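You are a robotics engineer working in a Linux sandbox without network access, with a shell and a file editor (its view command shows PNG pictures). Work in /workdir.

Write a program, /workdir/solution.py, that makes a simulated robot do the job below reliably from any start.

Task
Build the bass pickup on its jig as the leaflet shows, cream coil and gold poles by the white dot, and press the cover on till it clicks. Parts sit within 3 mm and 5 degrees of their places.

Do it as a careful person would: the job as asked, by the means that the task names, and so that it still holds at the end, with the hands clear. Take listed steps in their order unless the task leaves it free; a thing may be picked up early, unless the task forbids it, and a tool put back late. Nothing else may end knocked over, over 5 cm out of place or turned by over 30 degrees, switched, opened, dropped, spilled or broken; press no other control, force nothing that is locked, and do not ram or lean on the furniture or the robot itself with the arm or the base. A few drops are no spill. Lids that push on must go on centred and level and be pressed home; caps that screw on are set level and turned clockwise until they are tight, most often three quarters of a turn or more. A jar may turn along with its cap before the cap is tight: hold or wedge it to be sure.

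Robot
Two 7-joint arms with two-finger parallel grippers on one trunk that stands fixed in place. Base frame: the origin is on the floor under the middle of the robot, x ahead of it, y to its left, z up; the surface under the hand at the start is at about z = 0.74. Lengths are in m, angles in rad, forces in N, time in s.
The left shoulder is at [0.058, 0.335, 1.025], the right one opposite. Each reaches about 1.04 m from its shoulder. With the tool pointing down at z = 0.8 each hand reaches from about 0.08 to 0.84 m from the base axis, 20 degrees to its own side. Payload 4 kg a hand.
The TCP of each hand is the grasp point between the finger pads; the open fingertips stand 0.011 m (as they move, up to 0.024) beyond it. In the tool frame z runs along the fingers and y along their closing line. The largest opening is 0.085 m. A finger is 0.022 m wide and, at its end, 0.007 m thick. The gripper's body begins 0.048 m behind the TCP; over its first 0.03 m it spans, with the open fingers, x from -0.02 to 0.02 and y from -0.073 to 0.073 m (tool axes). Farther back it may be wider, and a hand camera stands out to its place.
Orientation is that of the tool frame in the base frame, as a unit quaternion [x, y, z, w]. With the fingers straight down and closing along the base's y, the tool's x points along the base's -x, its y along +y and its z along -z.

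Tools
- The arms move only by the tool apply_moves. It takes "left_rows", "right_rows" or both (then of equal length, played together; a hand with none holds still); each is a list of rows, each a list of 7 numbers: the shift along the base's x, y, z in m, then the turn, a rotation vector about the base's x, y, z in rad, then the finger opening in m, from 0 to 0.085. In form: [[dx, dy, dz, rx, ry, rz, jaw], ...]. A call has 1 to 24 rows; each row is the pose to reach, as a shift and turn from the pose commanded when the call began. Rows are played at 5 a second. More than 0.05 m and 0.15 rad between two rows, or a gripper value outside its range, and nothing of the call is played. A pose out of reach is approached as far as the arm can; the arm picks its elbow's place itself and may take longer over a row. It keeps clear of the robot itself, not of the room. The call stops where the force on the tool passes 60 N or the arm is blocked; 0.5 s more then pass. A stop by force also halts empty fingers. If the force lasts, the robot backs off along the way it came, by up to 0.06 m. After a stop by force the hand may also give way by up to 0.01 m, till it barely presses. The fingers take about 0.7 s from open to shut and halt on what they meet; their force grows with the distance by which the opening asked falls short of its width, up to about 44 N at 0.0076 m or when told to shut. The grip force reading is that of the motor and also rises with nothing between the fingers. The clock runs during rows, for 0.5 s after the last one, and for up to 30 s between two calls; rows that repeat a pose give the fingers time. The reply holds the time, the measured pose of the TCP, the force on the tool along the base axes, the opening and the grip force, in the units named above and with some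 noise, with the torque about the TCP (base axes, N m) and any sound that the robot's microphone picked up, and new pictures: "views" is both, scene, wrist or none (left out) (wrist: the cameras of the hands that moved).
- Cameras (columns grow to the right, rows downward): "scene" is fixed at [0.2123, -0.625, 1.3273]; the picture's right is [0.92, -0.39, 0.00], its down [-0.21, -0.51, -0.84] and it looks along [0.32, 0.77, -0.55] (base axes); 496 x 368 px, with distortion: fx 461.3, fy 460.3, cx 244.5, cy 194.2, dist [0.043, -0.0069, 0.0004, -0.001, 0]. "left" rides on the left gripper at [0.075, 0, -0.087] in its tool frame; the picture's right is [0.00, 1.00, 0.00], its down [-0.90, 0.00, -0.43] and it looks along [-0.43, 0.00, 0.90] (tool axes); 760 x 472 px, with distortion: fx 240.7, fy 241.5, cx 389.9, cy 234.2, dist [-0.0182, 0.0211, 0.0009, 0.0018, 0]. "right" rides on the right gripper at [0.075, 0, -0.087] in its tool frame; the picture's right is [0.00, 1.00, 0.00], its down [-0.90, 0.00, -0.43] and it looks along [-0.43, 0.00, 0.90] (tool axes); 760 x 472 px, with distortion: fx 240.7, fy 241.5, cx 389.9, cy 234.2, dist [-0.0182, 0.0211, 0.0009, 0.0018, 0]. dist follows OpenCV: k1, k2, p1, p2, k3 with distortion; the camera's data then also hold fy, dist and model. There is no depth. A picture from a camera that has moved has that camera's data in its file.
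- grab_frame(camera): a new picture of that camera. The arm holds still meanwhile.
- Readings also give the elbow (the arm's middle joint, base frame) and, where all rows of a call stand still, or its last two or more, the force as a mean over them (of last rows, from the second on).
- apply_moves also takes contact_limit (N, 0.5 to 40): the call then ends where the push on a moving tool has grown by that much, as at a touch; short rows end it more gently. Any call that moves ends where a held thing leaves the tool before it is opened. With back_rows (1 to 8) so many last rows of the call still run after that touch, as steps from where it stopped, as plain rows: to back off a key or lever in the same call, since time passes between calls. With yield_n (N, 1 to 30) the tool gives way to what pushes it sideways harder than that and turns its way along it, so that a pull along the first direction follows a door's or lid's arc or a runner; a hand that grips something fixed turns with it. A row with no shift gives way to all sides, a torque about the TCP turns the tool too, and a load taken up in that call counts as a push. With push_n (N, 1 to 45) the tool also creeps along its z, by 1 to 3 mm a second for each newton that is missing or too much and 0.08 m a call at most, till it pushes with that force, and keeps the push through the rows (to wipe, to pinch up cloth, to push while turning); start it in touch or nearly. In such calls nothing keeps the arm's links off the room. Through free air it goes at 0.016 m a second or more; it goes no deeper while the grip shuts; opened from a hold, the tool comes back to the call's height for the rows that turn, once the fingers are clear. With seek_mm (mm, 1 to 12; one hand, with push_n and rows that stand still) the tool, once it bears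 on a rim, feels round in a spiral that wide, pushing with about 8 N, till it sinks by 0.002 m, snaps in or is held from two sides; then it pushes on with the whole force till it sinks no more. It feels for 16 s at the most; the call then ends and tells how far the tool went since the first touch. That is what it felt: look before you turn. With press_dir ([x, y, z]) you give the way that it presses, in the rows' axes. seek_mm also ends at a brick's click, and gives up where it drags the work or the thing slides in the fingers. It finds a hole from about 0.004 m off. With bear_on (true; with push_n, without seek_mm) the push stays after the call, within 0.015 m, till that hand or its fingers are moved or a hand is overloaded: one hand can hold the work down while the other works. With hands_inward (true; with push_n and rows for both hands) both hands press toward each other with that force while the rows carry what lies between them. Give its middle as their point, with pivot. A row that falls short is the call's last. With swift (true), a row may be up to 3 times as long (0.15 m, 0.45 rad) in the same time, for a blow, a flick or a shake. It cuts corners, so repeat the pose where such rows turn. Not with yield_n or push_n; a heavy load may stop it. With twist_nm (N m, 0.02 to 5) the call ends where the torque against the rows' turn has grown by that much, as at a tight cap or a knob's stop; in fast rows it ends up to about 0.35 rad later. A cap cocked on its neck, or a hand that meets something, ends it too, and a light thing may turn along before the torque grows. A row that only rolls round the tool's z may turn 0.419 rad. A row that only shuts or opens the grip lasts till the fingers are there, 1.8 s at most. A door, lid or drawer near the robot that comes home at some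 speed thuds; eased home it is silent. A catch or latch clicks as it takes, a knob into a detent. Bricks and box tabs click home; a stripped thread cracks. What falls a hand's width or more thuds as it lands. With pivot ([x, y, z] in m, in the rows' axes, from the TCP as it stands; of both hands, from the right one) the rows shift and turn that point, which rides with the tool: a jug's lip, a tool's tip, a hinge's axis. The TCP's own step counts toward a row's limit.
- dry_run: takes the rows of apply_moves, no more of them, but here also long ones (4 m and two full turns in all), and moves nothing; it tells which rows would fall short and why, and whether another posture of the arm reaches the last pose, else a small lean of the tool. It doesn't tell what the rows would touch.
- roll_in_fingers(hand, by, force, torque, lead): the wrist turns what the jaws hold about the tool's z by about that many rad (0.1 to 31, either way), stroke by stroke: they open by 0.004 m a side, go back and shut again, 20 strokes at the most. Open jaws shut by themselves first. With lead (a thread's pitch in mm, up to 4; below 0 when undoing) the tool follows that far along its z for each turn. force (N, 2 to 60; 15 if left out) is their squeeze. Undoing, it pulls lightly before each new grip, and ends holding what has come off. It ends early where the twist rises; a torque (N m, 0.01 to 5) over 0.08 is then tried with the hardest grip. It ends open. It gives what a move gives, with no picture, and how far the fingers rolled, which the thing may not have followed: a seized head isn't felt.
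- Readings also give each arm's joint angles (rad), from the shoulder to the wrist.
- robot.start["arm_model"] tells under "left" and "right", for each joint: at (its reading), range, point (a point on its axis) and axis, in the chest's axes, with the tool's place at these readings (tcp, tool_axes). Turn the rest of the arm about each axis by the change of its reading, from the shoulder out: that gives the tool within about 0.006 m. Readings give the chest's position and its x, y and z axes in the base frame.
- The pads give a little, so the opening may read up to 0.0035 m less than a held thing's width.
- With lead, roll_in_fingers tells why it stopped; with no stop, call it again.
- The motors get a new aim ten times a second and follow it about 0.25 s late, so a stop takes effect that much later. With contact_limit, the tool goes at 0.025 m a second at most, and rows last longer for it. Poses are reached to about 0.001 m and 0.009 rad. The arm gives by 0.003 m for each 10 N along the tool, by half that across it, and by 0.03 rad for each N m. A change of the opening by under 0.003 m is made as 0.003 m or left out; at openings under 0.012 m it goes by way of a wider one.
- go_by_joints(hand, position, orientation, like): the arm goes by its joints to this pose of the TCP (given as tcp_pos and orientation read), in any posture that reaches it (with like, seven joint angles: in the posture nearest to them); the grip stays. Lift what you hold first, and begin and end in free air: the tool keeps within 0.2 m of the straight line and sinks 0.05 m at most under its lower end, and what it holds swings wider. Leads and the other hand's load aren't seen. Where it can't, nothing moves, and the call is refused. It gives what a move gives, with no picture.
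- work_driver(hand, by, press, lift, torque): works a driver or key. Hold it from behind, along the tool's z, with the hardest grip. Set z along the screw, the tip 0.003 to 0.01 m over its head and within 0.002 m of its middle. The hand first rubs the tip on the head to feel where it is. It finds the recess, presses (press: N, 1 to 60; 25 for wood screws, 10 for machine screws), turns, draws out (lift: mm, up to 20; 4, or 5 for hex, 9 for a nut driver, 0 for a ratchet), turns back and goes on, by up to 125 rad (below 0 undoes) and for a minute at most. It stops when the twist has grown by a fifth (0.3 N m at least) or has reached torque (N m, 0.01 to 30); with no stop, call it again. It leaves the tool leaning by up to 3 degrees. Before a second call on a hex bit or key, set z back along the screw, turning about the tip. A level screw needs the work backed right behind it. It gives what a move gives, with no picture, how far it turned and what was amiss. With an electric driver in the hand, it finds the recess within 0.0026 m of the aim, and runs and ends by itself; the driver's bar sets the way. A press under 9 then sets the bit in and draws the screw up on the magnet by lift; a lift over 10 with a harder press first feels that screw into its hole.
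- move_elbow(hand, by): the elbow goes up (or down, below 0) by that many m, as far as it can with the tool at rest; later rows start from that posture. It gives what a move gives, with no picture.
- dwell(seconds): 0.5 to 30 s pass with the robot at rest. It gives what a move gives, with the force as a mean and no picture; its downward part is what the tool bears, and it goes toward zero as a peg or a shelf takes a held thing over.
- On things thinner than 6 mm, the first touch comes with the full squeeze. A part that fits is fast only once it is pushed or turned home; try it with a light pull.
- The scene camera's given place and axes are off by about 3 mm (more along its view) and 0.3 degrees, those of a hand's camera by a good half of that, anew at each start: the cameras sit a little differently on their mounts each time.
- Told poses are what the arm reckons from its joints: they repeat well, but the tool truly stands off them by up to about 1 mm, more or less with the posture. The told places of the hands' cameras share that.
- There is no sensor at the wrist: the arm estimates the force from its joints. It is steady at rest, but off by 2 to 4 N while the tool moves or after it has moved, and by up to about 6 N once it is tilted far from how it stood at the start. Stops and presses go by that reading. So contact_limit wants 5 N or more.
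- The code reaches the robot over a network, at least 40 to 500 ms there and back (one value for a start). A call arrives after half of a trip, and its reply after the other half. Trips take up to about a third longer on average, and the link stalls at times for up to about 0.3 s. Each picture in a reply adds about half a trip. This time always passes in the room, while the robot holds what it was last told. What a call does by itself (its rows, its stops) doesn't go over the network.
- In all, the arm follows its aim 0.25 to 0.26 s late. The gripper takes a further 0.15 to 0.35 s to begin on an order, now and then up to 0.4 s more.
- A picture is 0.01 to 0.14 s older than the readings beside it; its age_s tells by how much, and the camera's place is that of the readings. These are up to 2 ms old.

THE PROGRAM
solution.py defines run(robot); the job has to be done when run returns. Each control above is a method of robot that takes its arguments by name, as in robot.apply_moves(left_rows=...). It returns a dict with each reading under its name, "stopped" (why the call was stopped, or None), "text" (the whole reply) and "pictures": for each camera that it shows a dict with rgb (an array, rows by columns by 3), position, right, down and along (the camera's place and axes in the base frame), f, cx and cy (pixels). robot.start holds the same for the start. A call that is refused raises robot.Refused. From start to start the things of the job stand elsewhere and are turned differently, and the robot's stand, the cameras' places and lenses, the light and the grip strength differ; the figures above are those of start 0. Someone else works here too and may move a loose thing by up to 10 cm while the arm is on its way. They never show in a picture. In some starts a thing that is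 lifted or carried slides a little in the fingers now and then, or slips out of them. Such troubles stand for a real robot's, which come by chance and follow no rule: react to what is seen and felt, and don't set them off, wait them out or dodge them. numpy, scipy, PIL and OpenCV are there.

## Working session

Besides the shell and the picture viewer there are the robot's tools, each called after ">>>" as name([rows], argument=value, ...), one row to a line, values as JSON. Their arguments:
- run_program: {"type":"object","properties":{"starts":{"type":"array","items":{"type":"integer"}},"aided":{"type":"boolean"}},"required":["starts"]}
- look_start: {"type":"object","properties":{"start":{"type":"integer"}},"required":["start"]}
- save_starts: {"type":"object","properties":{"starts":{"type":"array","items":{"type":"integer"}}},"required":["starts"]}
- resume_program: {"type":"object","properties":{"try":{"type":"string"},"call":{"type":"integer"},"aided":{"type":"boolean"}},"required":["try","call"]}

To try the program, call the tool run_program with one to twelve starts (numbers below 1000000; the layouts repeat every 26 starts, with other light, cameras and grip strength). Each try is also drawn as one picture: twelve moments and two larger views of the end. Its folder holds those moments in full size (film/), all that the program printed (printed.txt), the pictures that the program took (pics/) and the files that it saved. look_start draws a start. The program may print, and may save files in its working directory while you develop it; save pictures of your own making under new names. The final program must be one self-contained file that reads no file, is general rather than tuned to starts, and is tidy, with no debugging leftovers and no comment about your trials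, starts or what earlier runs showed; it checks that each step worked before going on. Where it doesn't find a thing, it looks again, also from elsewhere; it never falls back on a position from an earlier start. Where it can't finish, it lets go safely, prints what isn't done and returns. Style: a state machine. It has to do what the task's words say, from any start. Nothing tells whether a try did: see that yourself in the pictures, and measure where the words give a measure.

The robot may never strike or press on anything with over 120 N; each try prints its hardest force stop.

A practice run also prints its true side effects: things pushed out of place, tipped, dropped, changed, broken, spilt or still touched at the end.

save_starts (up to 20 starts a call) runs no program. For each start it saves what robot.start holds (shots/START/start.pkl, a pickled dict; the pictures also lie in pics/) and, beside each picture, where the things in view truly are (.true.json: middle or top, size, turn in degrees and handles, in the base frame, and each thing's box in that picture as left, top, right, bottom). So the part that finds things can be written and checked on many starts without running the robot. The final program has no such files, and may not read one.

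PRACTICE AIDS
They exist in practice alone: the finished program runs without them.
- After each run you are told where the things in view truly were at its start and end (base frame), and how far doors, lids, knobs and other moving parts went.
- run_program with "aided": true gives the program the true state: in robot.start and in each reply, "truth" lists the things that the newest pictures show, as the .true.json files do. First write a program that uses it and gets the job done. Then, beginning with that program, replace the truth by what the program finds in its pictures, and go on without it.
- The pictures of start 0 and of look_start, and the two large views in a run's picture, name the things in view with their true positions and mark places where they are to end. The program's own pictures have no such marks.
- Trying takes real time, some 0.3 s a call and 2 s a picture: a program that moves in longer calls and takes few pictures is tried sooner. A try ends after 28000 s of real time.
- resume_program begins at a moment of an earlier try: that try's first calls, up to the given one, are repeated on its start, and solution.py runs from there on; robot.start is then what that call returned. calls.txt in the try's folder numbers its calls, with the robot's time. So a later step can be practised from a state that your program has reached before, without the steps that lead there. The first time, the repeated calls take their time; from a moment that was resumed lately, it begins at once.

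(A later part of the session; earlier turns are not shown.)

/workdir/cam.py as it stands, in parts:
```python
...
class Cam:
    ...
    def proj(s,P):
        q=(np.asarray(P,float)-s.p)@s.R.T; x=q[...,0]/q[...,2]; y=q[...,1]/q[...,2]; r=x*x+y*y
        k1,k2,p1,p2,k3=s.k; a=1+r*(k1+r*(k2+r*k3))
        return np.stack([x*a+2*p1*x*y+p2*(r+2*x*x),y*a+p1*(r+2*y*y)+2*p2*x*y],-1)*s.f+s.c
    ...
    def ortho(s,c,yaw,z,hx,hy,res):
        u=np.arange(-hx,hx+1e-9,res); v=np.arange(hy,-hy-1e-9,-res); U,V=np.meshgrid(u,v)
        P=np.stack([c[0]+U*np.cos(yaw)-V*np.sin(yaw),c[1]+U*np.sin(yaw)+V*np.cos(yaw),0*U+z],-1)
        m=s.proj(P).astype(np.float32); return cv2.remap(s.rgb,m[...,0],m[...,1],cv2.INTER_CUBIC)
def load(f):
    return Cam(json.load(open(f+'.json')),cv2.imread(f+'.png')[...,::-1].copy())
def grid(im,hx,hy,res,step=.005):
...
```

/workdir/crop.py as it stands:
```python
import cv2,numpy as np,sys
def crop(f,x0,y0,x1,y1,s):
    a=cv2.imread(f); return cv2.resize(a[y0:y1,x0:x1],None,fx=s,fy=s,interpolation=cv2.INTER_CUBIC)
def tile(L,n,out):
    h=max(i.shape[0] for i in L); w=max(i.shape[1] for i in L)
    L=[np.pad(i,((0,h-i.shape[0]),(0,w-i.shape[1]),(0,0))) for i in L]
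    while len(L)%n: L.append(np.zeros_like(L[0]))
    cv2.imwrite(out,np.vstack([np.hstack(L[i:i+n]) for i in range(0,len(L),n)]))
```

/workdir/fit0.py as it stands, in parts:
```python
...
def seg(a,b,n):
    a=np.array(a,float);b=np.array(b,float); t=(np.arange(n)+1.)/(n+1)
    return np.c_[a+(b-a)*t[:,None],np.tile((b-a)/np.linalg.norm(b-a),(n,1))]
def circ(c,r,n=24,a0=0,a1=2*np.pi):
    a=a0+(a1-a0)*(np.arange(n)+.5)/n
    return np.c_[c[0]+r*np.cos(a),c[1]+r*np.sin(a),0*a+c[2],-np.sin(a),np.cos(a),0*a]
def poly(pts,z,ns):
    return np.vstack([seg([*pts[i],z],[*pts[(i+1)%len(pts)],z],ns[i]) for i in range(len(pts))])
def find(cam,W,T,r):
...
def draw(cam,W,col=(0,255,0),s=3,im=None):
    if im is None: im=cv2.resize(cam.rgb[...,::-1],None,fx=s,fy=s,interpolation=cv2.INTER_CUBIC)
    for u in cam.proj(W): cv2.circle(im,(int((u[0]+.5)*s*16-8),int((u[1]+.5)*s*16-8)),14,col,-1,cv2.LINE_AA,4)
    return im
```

```bash
cd /workdir; sed -n 2,75p runs/006_start0/printed.txt | cut -c1-900 | grep -v "^right_\|^chest"; grep "0.742\]" runs/006_start0/printed.txt | cut -c1-100
```

```text
{'stopped': None, 'text': 'left hand would fall short: row 2, 3 (row 2: joint 7 at its end (1 is at the shoulder); short by 0.001 m and 0.367 rad; no clear posture reaches the last pose from here)', 'left hand would fall short': 'row 2, 3 (row 2: joint 7 at its end (1 is at the shoulder); short by 0.001 m and 0.367 rad; no clear posture reaches the last pose from here)', 'truth': [{'name': 'brass base plate', 'centre': [0.43, 0.239, 0.749], 'size': [0.12, 0.05, 0.018], 'yaw': 160.0, 'tilt': 0, 'foot_top_z': [0.74, 0.757]}, {'name': 'ferrite bar', 'centre': [0.404, 0.07, 0.743], 'size': [0.064, 0.012, 0.006], 'yaw': 92.0, 'tilt': 0, 'foot_top_z': [0.74, 0.746]}, {'name': 'cream coil', 'centre':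 [0.607, 0.268, 0.746], 'size': [0.086, 0.022, 0.013], 'yaw': 177.0, 'tilt': 0, 'foot_top_z': [0.74, 0.753]}, {'name': 'black coil', 'centre': [0.713, 0.117, 0.746], 'size': [0.086, 0.022, 0.013], '
{'stopped': None, 'text': 'every row is in reach', 'every row is in reach': '', 'truth': [{'name': 'brass base plate', 'centre': [0.43, 0.239, 0.749], 'size': [0.12, 0.05, 0.018], 'yaw': 160.0, 'tilt': 0, 'foot_top_z': [0.74, 0.757]}, {'name': 'ferrite bar', 'centre': [0.404, 0.07, 0.743], 'size': [0.064, 0.012, 0.006], 'yaw': 92.0, 'tilt': 0, 'foot_top_z': [0.74, 0.746]}, {'name': 'cream coil', 'centre': [0.607, 0.268, 0.746], 'size': [0.086, 0.022, 0.013], 'yaw': 177.0, 'tilt': 0, 'foot_top_z': [0.74, 0.753]}, {'name': 'black coil', 'centre': [0.713, 0.117, 0.746], 'size': [0.086, 0.022, 0.013], 'yaw': 52.0, 'tilt': 0, 'foot_top_z': [0.74, 0.753]}, {'name': 'gold pole piece', 'centre': [0.686, -0.168, 0.751], 'size': [0.01, 0.01, 0.022], 'yaw': -69.0, 'tilt': 0, 'foot_top_z': [0.74, 0.762]}, {'name': 'gold pole piece', 'centre': [0.398, -0.053, 0.751], 'size': [0.01, 0.01, 0.022], 'yaw
left -> [0.587 0.034 0.82 ] got [0.5872 0.0337 0.8201] ang 0.0024 F [2.1, 1.8, 1.0] w 0.0851 None t 6.0
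time: 6.0
left_tcp_pos: [0.5872, 0.0337, 0.8201]
left_orientation: [0.708, -0.707, -0.001, 0.0]
left_ft_force: [2.1, 1.8, 1.0]
left_ft_torque: [-0.27, 0.34, 0.1]
left_width: 0.0851
left_gripper_force: 0.2
left_joint angles: [0.377, 0.93, -0.286, 1.169, 0.26, 1.077, 0.894]
left_elbow: [0.375, 0.212, 1.277]
left joints allow a turn about the tool's z of: [2.443, -4.712]
cmd [0 0 0 0 0 0] got [-0.1  0.3 -0.1] [0. 0. 0.] abs [0.1 0.  0. ] [1. 1. 1.] [1.8, 1.5, 1.3] 0.7
cmd [0 0 0 0 0 0] got [0. 0. 0.] [0. 0. 0.] abs [0.1 0.  0. ] [1. 1. 1.] [1.9, 1.5, 1.3] 0.8
cmd [0 0 0 0 0 0] got [ 0.   0.  -0.1] [0. 0. 0.] abs [ 0.1  0.  -0.1] [1. 1. 1.] [1.9, 1.5, 1.3] 0.7
cmd [0.3 0.  0.  0.  0.  0. ] got [0. 0. 0.] [0. 0. 0.] abs [ 0.1  0.  -0.1] [1. 1. 1.] [1.9, 1.6, 1.3] 0.8
cmd [0.3 0.  0.  0.  0.  0. ] got [0.  0.  0.1] [0. 0. 0.] abs [0.1 0.  0. ] [1. 1. 1.] [1.9, 1.6, 1.3] 0.8
cmd [0.3 0.  0.  0.  0.  0. ] got [ 0.7 -0.4  0. ] [0. 0. 0.] abs [ 0.8 -0.4  0. ] [1. 1. 1.] [1.3, 1.5, 1.2] 0.7
cmd [0.3 0.  0.  0.  0.  0. ] got [0.1 0.1 0. ] [0. 0. 0.] abs [ 0.9 -0.3  0. ] [1. 1. 1.] [1.3, 1.5, 1.3] 0.8
cmd [0.3 0.  0.  0.  0.  0. ] got [ 0.  -0.1  0.1] [0. 0. 0.] abs [ 0.9 -0.4  0.1] [1. 1. 1.] [1.2, 1.6, 1.2] 0.7
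cmd [-0.3  0.   0.   0.   0.   0. ] got [0.  0.1 0. ] [0. 0. 0.] abs [ 0.9 -0.3  0.1] [1. 1. 1.] [1.3, 1.6, 1.2] 0.8
cmd [-0.3  0.   0.   0.   0.   0. ] got [0. 0. 0.] [0. 0. 0.] abs [ 0.9 -0.3  0.1] [1. 1. 1.] [1.3, 1.5, 1.3] 0.7
cmd [-0.3  0.   0.   0.   0.   0. ] got [0. 0. 0.] [0. 0. 0.] abs [ 0.9 -0.3  0.1] [1. 1. 1.] [1.3, 1.6, 1.2] 0.8
cmd [-0.3  0.   0.   0.   0.   0. ] got [-1.   0.1  0. ] [0. 0. 0.] abs [-0.1 -0.2  0.1] [1. 1. 1.] [0.5, 1.8, 0.3] 0.8
cmd [-0.3  0.   0.   0.   0.   0. ] got [ 0.   0.  -0.1] [0. 0. 0.] abs [-0.1 -0.2  0. ] [1. 1. 1.] [0.4, 1.8, 0.3] 0.7
cmd [0.  0.5 0.  0.  0.  0. ] got [0. 0. 0.] [0. 0. 0.] abs [-0.1 -0.2  0. ] [1. 1. 1.] [0.5, 1.8, 0.4] 0.8
cmd [0.  0.5 0.  0.  0.  0. ] got [ 0.5  1.2 -0.1] [0. 0. 0.] abs [ 0.4  1.  -0.1] [1. 1. 1.] [1.2, 1.3, 0.9] 0.7
cmd [0.  0.5 0.  0.  0.  0. ] got [-1.   0.1  0. ] [0. 0. 0.] abs [-0.6  1.1 -0.1] [1. 1. 1.] [-0.1, 0.6, 0.3] 0.8
cmd [0.  0.5 0.  0.  0.  0. ] got [0.4 1.1 0.1] [0. 0. 0.] abs [-0.2  2.2  0. ] [1. 1. 1.] [-0.2, 0.3, 0.0] 0.8
cmd [ 0.  -0.5  0.   0.   0.   0. ] got [-0.3 -0.9  0.3] [0. 0. 0.] abs [-0.5  1.3  0.3] [1. 1. 1.] [0.4, 1.1, 0.3] 0.7
cmd [ 0.  -0.5  0.   0.   0.   0. ] got [ 0.1  0.2 -0.1] [0. 0. 0.] abs [-0.4  1.5  0.2] [1. 1. 1.] [0.5, 1.0, 0.3] 0.8
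cmd [ 0.  -0.5  0.   0.   0.   0. ] got [ 0.6 -1.6  0. ] [0. 0. 0.] abs [ 0.2 -0.1  0.2] [1. 1. 1.] [-0.2, 0.8, 0.5] 0.7
cmd [ 0.  -0.5  0.   0.   0.   0. ] got [ 0.1  0.2 -0.1] [0. 0. 0.] abs [0.3 0.1 0.1] [1. 1. 1.] [-0.2, 0.8, 0.5] 0.8
cmd [0. 0. 0. 0. 0. 4.] got [0.  0.  0.1] [0. 0. 0.] abs [0.3 0.1 0.2] [1. 1. 1.] [-0.2, 0.8, 0.5] 0.7
cmd [0. 0. 0. 0. 0. 4.] got [-0.1 -0.1  0. ] [ 0.  -0.   9.9] abs [0.2 0.  0.2] [ 1.  1. 11.] [0.2, -0.4, 0.3] 0.8
cmd [0. 0. 0. 0. 0. 4.] got [0.1 0.1 0.1] [0. 0. 0.] abs [0.3 0.1 0.3] [ 1.  1. 11.] [0.3, -0.3, 0.2] 0.8
cmd [ 0.  0.  0.  0.  0. -4.] got [ 0.   0.  -0.1] [0. 0. 0.] abs [0.3 0.1 0.2] [ 1.  1. 11.] [0.3, -0.3, 0.3] 0.7
cmd [ 0.  0.  0.  0.  0. -4.] got [0. 0. 0.] [0. 0. 0.] abs [0.3 0.1 0.2] [ 1.  1. 11.] [0.2, -0.3, 0.3] 0.8
cmd [ 0.  0.  0.  0.  0. -4.] got [0.1 0.1 0.1] [-0.   0.  -9.9] abs [0.4 0.2 0.3] [1. 1. 1.] [0.8, 0.9, 0.0] 0.7
cmd [ 0.  0. -5.  0.  0.  0.] got [ 0.  -0.1 -5.5] [0. 0. 0.] abs [ 0.4  0.1 -5.2] [1. 1. 1.] [-0.3, -0.4, 1.4] 1.0
cmd [ 0.  0. -5.  0.  0.  0.] got [-0.1  0.1 -5. ] [0. 0. 0.] abs [  0.3   0.2 -10.2] [1. 1. 1.] [-2.2, 1.4, 1.3] 1.0
cmd [ 0.  0. -5.  0.  0.  0.] got [ 0.1 -0.1 -5.5] [0. 0. 0.] abs [  0.4   0.1 -15.7] [1. 1. 1.] [0.9, -0.5, 2.4] 0.9
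cmd [ 0.  0. -5.  0.  0.  0.] got [-0.5  0.  -4.8] [0. 0. 0.] abs [ -0.1   0.1 -20.5] [1. 1. 1.] [0.2, -0.4, 1.8] 1.0
cmd [ 0.  0. 20.  0.  0.  0.] got [-0.3  0.1 20.4] [0. 0. 0.] abs [-0.4  0.2 -0.1] [1. 1. 1.] [-1.4, 0.3, -0.1] 0.9
cmd [  0.   0. -20.   0.   0.   0.] got [  0.   -0.1 -19.8] [0. 0. 0.] abs [ -0.4   0.1 -19.9] [1. 1. 1.] [-0.9, 0.0, 1.0] 1.6
cmd [ 0.  0. 20.  0.  0.  0.] got [ 0.7 -0.3 19.2] [0. 0. 0.] abs [ 0.3 -0.2 -0.7] [1. 1. 1.] [0.6, 1.4, -0.8] 1.5
cmd [  0.   0. -20.   0.   0.   0.] got [ -0.6   0.4 -19.7] [0. 0. 0.] abs [ -0.3   0.2 -20.4] [1. 1. 1.] [-0.1, 1.0, -0.2] 2.2
cmd [ 0.  0. 20.  0.  0.  0.] got [-0.2  0.1 20.4] [0. 0. 0.] abs [-0.5  0.3  0. ] [1. 1. 1.] [0.8, -0.6, 0.7] 1.0
left -> [0.35 0.3  0.82] got [0.3502 0.2996 0.8202] ang 0.0057 F [-0.4, 2.8, 1.2] w 0.0851 None t 40.6
left -> [0.3502 0.2996 0.8202] got [0.3502 0.2995 0.8201] ang 0.0104 F [-1.8, 0.8, 0.9] w 0.0851 None t 42.0
left -> [0.3502 0.2995 0.8201] got [0.3502 0.2995 0.8202] ang 0.0 F [-1.8, 0.8, 0.8] w 0.0603 None t 43.8
left -> [0.3502 0.2995 0.8202] got [0.3502 0.2995 0.8202] ang 0.002 F [-1.7, 0.8, 0.8] w 0.0403 None t 45.7
left -> [0.3502 0.2995 0.8202] got [0.3502 0.2995 0.8202] ang 0.002 F [-1.7, 0.7, 0.8] w 0.0204 None t 47.6
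left -> [0.3502 0.2995 0.8202] got [0.3502 0.2995 0.8202] ang 0.0 F [-1.8, 0.8, 0.8] w 0.0104 None t 49.4
left -> [0.3502 0.2995 0.8202] got [0.3502 0.2995 0.8202] ang 0.0 F [-1.7, 0.8, 0.7] w 0.0 None t 51.1
left -> [0.35  0.3   0.772] got [0.3496 0.2999 0.7711] ang 0.0049 F [-0.9, 0.3, -0.6] w 0.0 None t 52.3
left -> [0.35  0.3   0.772] got [0.3506 0.3002 0.7725] ang 0.0082 F [-0.6, 0.6, -1.1] w 0.0 None t 53.7
left -> [0.35  0.3   0.742] got [0.3501 0.3003 0.7639] ang 0.0075 F [1.3, 0.6, 1.3] w 0.0 stopped in row 8 (left hand): the force on the tool changed by as much as was asked; the commanded pose now lies on the row's line, as far along as the tool got t 55.8
time: 55.8
left_tcp_pos: [0.3501, 0.3003, 0.7639]
left_orientation: [-0.002, 1.0, 0.003, 0.001]
left_ft_force: [1.3, 0.6, 1.3]
left_ft_torque: [-0.12, 0.16, 0.09]
left -> [0.35  0.3   0.742] got [0.3501 0.3003 0.7639] ang 0.0075 F [1.3, 0.6, 1.3] w 0.0 stopped in
left -> [0.35  0.3   0.742] got [0.3497 0.2997 0.7641] ang 0.0045 F [-0.7, 0.1, 2.4] w 0.0218 stoppe
left -> [0.35  0.3   0.742] got [0.35   0.2997 0.761 ] ang 0.0045 F [0.9, 0.2, 1.5] w 0.05 stopped i
left -> [0.35  0.3   0.742] got [0.3501 0.3002 0.7512] ang 0.008 F [-0.1, -1.0, 1.6] w 0.0847 stoppe
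```

```bash
cd /workdir; python3 -c "
from crop import *
import glob
F=sorted(glob.glob('runs/006_start0/pics/*.png'))[3:]
tile([crop(f,230,220,560,440,1.5) for f in F],3,'v/a.png')
"
```

```text
(no output)
```

View /workdir/v/a.png

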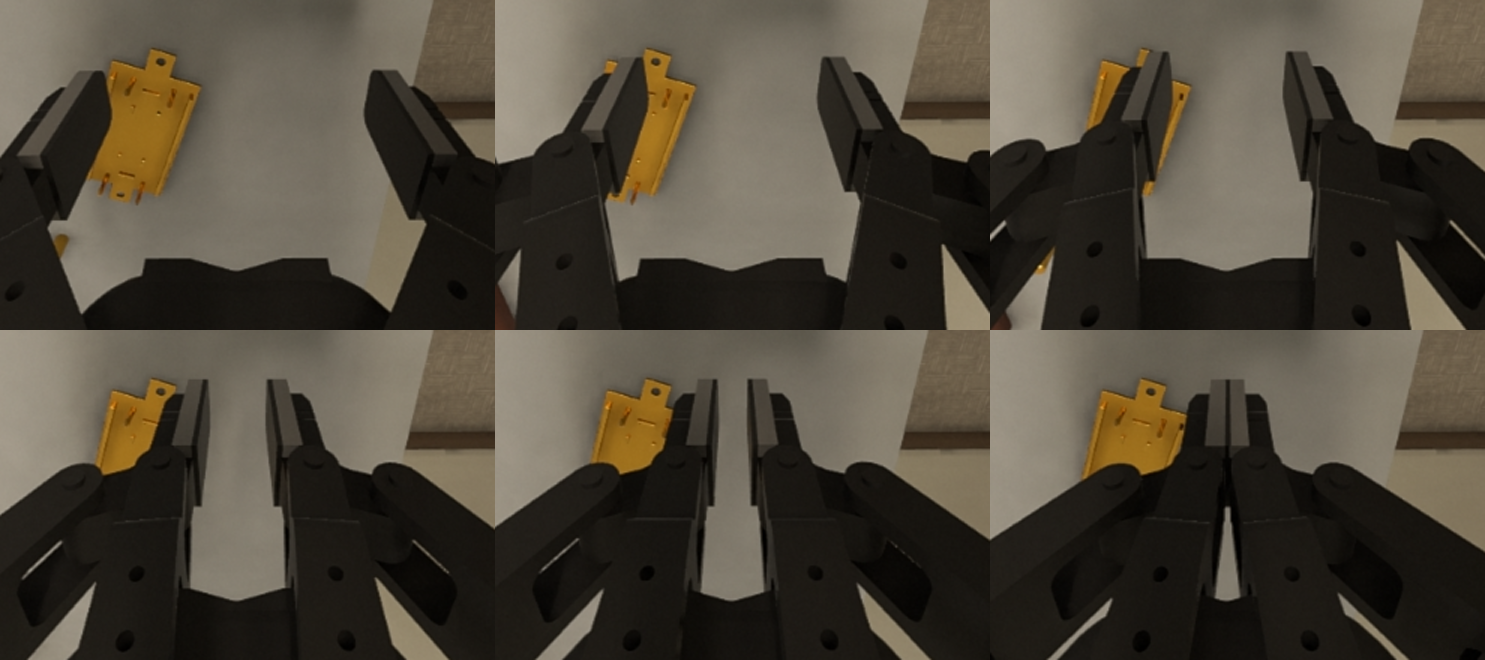

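```bash
cd /workdir; cat > t2.py <<'E'
from fit0 import *
from crop import tile
import copy
P='runs/005_start0/pics/'
def jigm(g):
    sx,sy,sr,sh,dy,dr=g
    L=[circ((a*sx,b*sy,sh),sr,16) for a in(-1,1) for b in(-1,1)]+[circ((0,dy,0),dr,32)]
    return np.vstack(L)*[1e-3,1e-3,1e-3,1,1,1]
def platem(g):
    pts=[(46,-25),(46,-7),(60,-7),(60,7),(46,7),(46,25),(-46,25),(-46,7),(-60,7),(-60,-7),(-46,-7),(-46,-25)]
    return np.vstack([poly(pts,0,[4,3,3,3,4,16,4,3,3,3,4,16]),circ((g[0],0,0),g[1],12),circ((-g[0],0,0),g[1],12)])*[1e-3,1e-3,1e-3,1,1,1]
def adj(c,h):
    c=copy.copy(c); c.p=c.p+c.R.T@h[:3]*1e-3; c.R=Rot.from_rotvec(h[3:]*1e-3).as_matrix().T@c.R; return c
def place(M,p):
    R=Rot.from_euler('z',p[3]*1e-3).as_matrix(); return M[:,:3]@R.T+p[:3]*1e-3,M[:,3:]@R.T
V=[(load(P+n+'_left'),0) for n in ('068','072','077','082','086','091')]+[(load(P+n+'_left'),1) for n in ('006','010','015','020','025','030','035')]
x0=np.r_[np.zeros(6),587,34,758,1571,430,239,741.5,2792.5,70,40,3.5,.5,38.5,7,54,2.6]
def ws(x,k): return place(jigm(x[14:20]),x[6:10]) if k==0 else place(platem(x[20:]),x[10:14])
x=x0.copy()
for r in (9,7,5,3,2,1.5,1.5):
    O=[find(adj(c,x[:6]),*ws(x,k),r) for c,k in V]
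    def res(x,l=False):
        o=[((adj(c,x[:6]).proj(ws(x,k)[0])-u)*n).sum(1)*w for (c,k),(u,n,w) in zip(V,O)]
        if l: return o
        return np.concatenate(o+[(x-x0)[14:]*(1 if r>4 else .01)*10,(x-x0)[:6]*.1])
    x=least_squares(res,x,loss='cauchy',f_scale=r/5).x
    print(r,np.round(x,2))
print([round(float(np.median(np.abs(o[o!=0]))),2) for o in res(x,True)])
L=[]
for (c,k) in V:
    c2=adj(c,x[:6]); h=np.zeros(6)
    for r in (3,2,1.5):
        u,n,w=find(adj(c2,h),*ws(x,k),r)
        f=lambda h:np.r_[((adj(c2,h).proj(ws(x,k)[0])-u)*n).sum(1)*w,h[3:]*10]
        h=least_squares(f,h,loss='cauchy',f_scale=.3).x
    print(k,np.round(c.R.T@h[:3],2),np.round(np.median(np.abs(f(h)[:-3][w>0])),3))
    L.append(draw(c2,ws(x,k)[0],s=2)[:560,300:1300])
tile(L[:6],2,'v/a.png'); np.save('x005.npy',x)
E
python3 t2.py | tail -22
```

```text
1.5 [5.90000e-01 2.45000e+00 1.49000e+00 4.90000e-01 3.62000e+00 4.61000e+00
 5.88840e+02 3.52700e+01 7.60550e+02 1.57177e+03 4.31110e+02 2.39230e+02
 7.42220e+02 2.79238e+03 6.92800e+01 3.91300e+01 3.53000e+00 2.00000e-01
 3.81000e+01 7.07000e+00 5.41600e+01 2.56000e+00]
1.5 [5.90000e-01 2.48000e+00 1.48000e+00 6.10000e-01 3.63000e+00 4.65000e+00
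 5.88850e+02 3.52600e+01 7.60560e+02 1.57169e+03 4.31120e+02 2.39240e+02
 7.42260e+02 2.79219e+03 6.92800e+01 3.91300e+01 3.53000e+00 2.10000e-01
 3.81000e+01 7.07000e+00 5.41500e+01 2.56000e+00]
[0.11, 0.1, 0.16, 0.2, 0.1, 0.22, 0.28, 0.33, 0.27, 0.31, 0.22, 0.33, 0.23]
0 [0.09 0.12 0.01] 0.092
0 [-0.03 -0.01  0.  ] 0.107
0 [ 0.04  0.03 -0.03] 0.105
0 [-0.14  0.15  0.32] 0.108
0 [ 0.04  0.02 -0.01] 0.098
0 [ 0.18 -0.1  -0.14] 0.15
1 [-0.37  0.35  1.03] 0.174
1 [ 0.08 -0.07  0.25] 0.263
1 [ 0.06 -0.05  0.71] 0.213
1 [0.14 0.16 0.1 ] 0.364
1 [-0.03  0.05 -0.03] 0.244
1 [-0.06 -0.13 -0.16] 0.189
1 [ 0.04 -0.08 -0.04] 0.17
```

```bash
cd /workdir; cat > t3.py <<'E'
from fit0 import *
from crop import tile
import copy,glob
def adj(c,h):
    c=copy.copy(c); c.p=c.p+c.R.T@h[:3]*1e-3; c.R=Rot.from_rotvec(h[3:]*1e-3).as_matrix().T@c.R; return c
x=np.load('x005.npy')
import pickle
for s in range(26):
    d=pickle.load(open(f'shots/{s}/start.pkl','rb'))
    o=[]
    for h in ('left','right'):
        c=Cam(d['pictures'][h]); R=Rot.from_quat(d[h+'_orientation']).as_matrix()
        o.append((np.round(R.T@(c.p-d[h+'_tcp_pos'])*1000,1),np.round(c.R[2]@R,3),np.round(c.R[0]@R,3)))
    if s<10: print(s,*o[0],*o[1],c.f,c.c,c.k,c.rgb.shape)
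F=sorted(glob.glob('runs/006_start0/pics/*.png'))[3:]
L=[]
a=np.radians(25.5)
for f,w,t in zip(F,(85.1,60.3,40.3,20.4,10.4,0),(11.2,19,22.5,24,24.2,24)):
    c=load(f[:-4]); c.p=np.array([.075,0,-.087]); c.R=np.array([[0,1,0],[-np.cos(a),0,-np.sin(a)],[-np.sin(a),0,np.cos(a)]])
    c=adj(c,x[:6])
    W=[]
    for sg in(-1,1):
        W+= [seg((11,sg*w/2,t),(11,sg*(w/2+7),t),4),seg((11,sg*w/2,t),(-11,sg*w/2,t),6),seg((11,sg*(w/2+7),t),(11,sg*(w/2+7),t-37),12),seg((11,sg*(w/2),t),(11,sg*(w/2),t-37),12)]
    im=draw(c,np.vstack(W)[:,:3]*1e-3,s=6)
    u=int(c.proj([.011,w/2000+.003,t/1000])[0]*6); L.append(im[235*6:320*6,u-200:u+250])
tile(L,3,'v/a.png')
E
python3 t3.py
```

```text
0 [ 74.6  -0.3 -87.4] [-0.431 -0.001  0.902] [0.001 1.    0.001] [ 75.8  -0.1 -87.8] [-0.43  -0.001  0.903] [0.001 1.    0.001] [240.7 241.5] [389.9 234.2] [-0.0182  0.0211  0.0009  0.0018  0.    ] (472, 760, 3)
1 [ 75.7  -0.5 -87.6] [-0.429 -0.001  0.903] [-0.002  1.     0.001] [ 74.7   0.5 -87.7] [-0.428 -0.002  0.904] [-0.003  1.     0.001] [240.7 241.5] [389.9 234.2] [-0.0182  0.0211  0.0009  0.0018  0.    ] (472, 760, 3)
2 [ 75.6  -0.5 -87.5] [-0.432 -0.001  0.902] [-0.001  1.     0.001] [ 74.7   0.5 -87.5] [-0.429 -0.001  0.903] [-0.001  1.     0.001] [240.7 241.5] [389.9 234.2] [-0.0182  0.0211  0.0009  0.0018  0.    ] (472, 760, 3)
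3 [ 75.2  -0.5 -87.3] [-0.43  -0.003  0.903] [-0.002  1.     0.003] [ 75.    0.6 -88.3] [-0.429 -0.002  0.903] [-0.002  1.     0.001] [240.7 241.5] [389.9 234.2] [-0.0182  0.0211  0.0009  0.0018  0.    ] (472, 760, 3)
4 [ 75.2  -0.9 -87.3] [-0.43  -0.002  0.903] [0.    1.    0.002] [ 75.1   0.3 -88.1] [-0.431 -0.001  0.903] [-0.     1.     0.001] [240.7 241.5] [389.9 234.2] [-0.0182  0.0211  0.0009  0.0018  0.    ] (472, 760, 3)
5 [ 75.7   0.3 -87.2] [-0.43   0.001  0.903] [ 0.     1.    -0.001] [ 74.7  -0.3 -87.7] [-0.43   0.     0.903] [-0.     1.    -0.001] [240.7 241.5] [389.9 234.2] [-0.0182  0.0211  0.0009  0.0018  0.    ] (472, 760, 3)
6 [ 74.6  -1.  -87.3] [-0.431  0.002  0.902] [ 0.001  1.    -0.001] [ 75.6   0.3 -87.8] [-0.43   0.002  0.903] [ 0.001  1.    -0.001] [240.7 241.5] [389.9 234.2] [-0.0182  0.0211  0.0009  0.0018  0.    ] (472, 760, 3)
7 [ 74.9  -0.5 -87.4] [-0.431 -0.003  0.903] [-0.003  1.     0.002] [ 75.3   0.2 -87.8] [-0.431 -0.001  0.902] [-0.003  1.    -0.   ] [240.7 241.5] [389.9 234.2] [-0.0182  0.0211  0.0009  0.0018  0.    ] (472, 760, 3)
8 [ 74.6  -0.4 -87.6] [-0.43   0.     0.903] [ 0.  1. -0.] [ 75.4  -0.1 -87.8] [-0.43  -0.001  0.903] [-0.     1.     0.001] [240.7 241.5] [389.9 234.2] [-0.0182  0.0211  0.0009  0.0018  0.    ] (472, 760, 3)
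9 [ 74.8  -0.8 -87.7] [-0.429 -0.     0.903] [0.    1.    0.001] [ 75.1   0.4 -88.1] [-0.429  0.001  0.903] [ 0.001  1.    -0.001] [240.7 241.5] [389.9 234.2] [-0.0182  0.0211  0.0009  0.0018  0.    ] (472, 760, 3)
```

View /workdir/v/a.png

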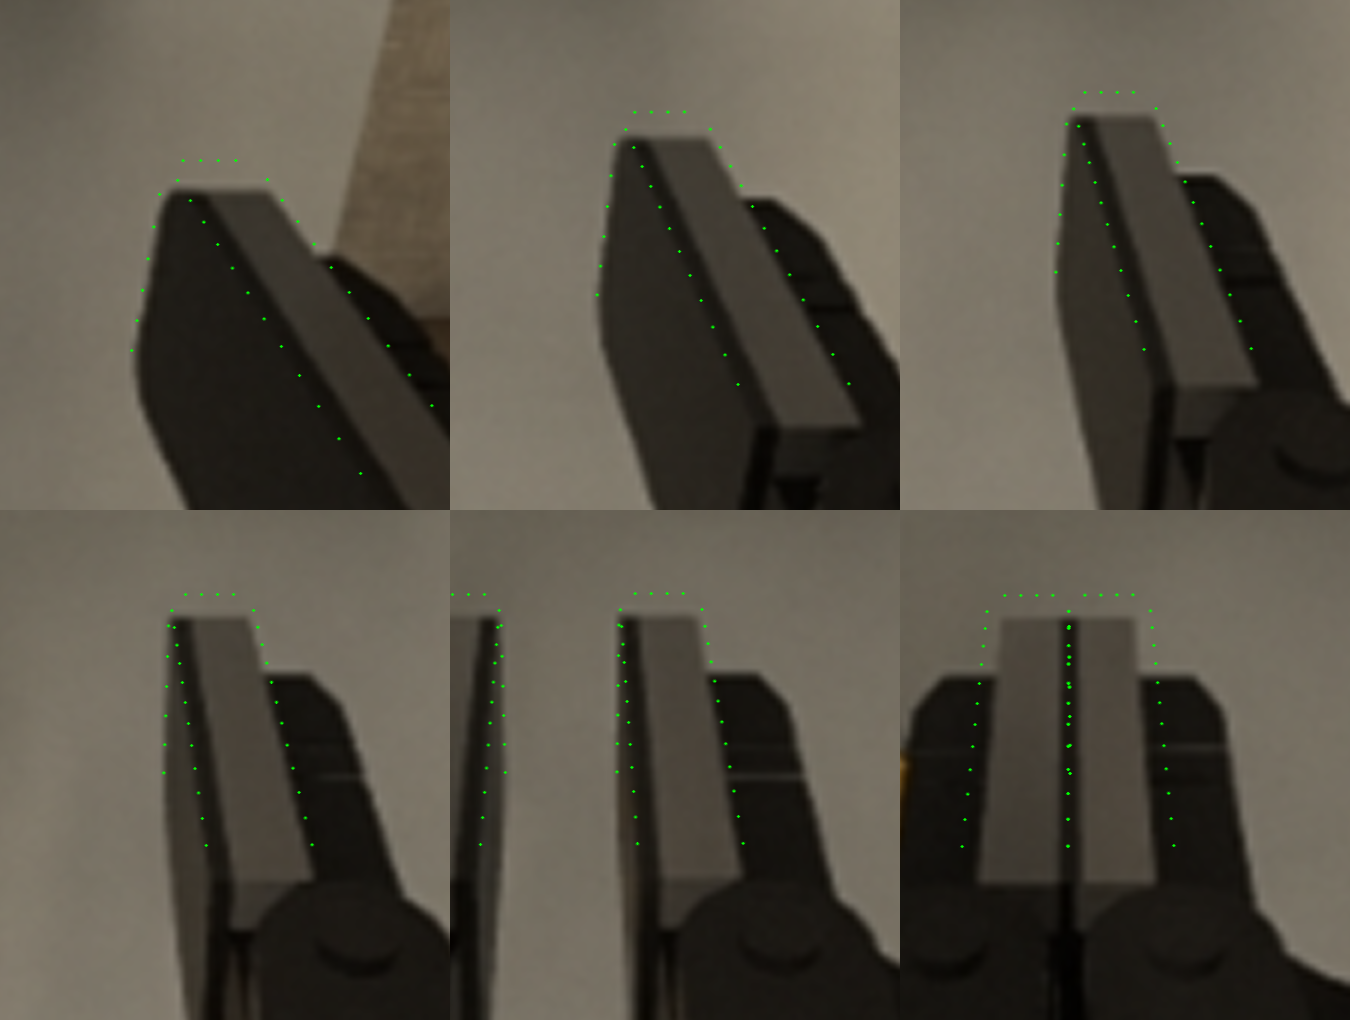

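```bash
cd /workdir; cat > t4.py <<'E'
from fit0 import *
from crop import tile,crop
import copy,glob
def adj(c,h):
    c=copy.copy(c); c.p=c.p+c.R.T@h[:3]*1e-3; c.R=Rot.from_rotvec(h[3:]*1e-3).as_matrix().T@c.R; return c
x=np.load('x005.npy')
P='runs/005_start0/pics/'
L=[]
c=adj(load(P+'054_left'),x[:6]); L.append(grid(c.ortho([0.608,0.268],np.radians(177),.7535,.05,.016,.00007)[...,::-1],.05,.016,.00007))
c=load('runs/004_start0/pics/037_right'); L.append(grid(c.ortho([0.713,-0.058],np.radians(178),.761,.05,.03,.00007)[...,::-1],.05,.03,.00007))
tile(L,1,'v/a.png')
tile([crop(P+'101_left.png',330,60,450,200,6),crop(P+'044_left.png',520,100,620,220,6)],2,'v/b.png')
E
python3 t4.py
```

```text
(no output)
```

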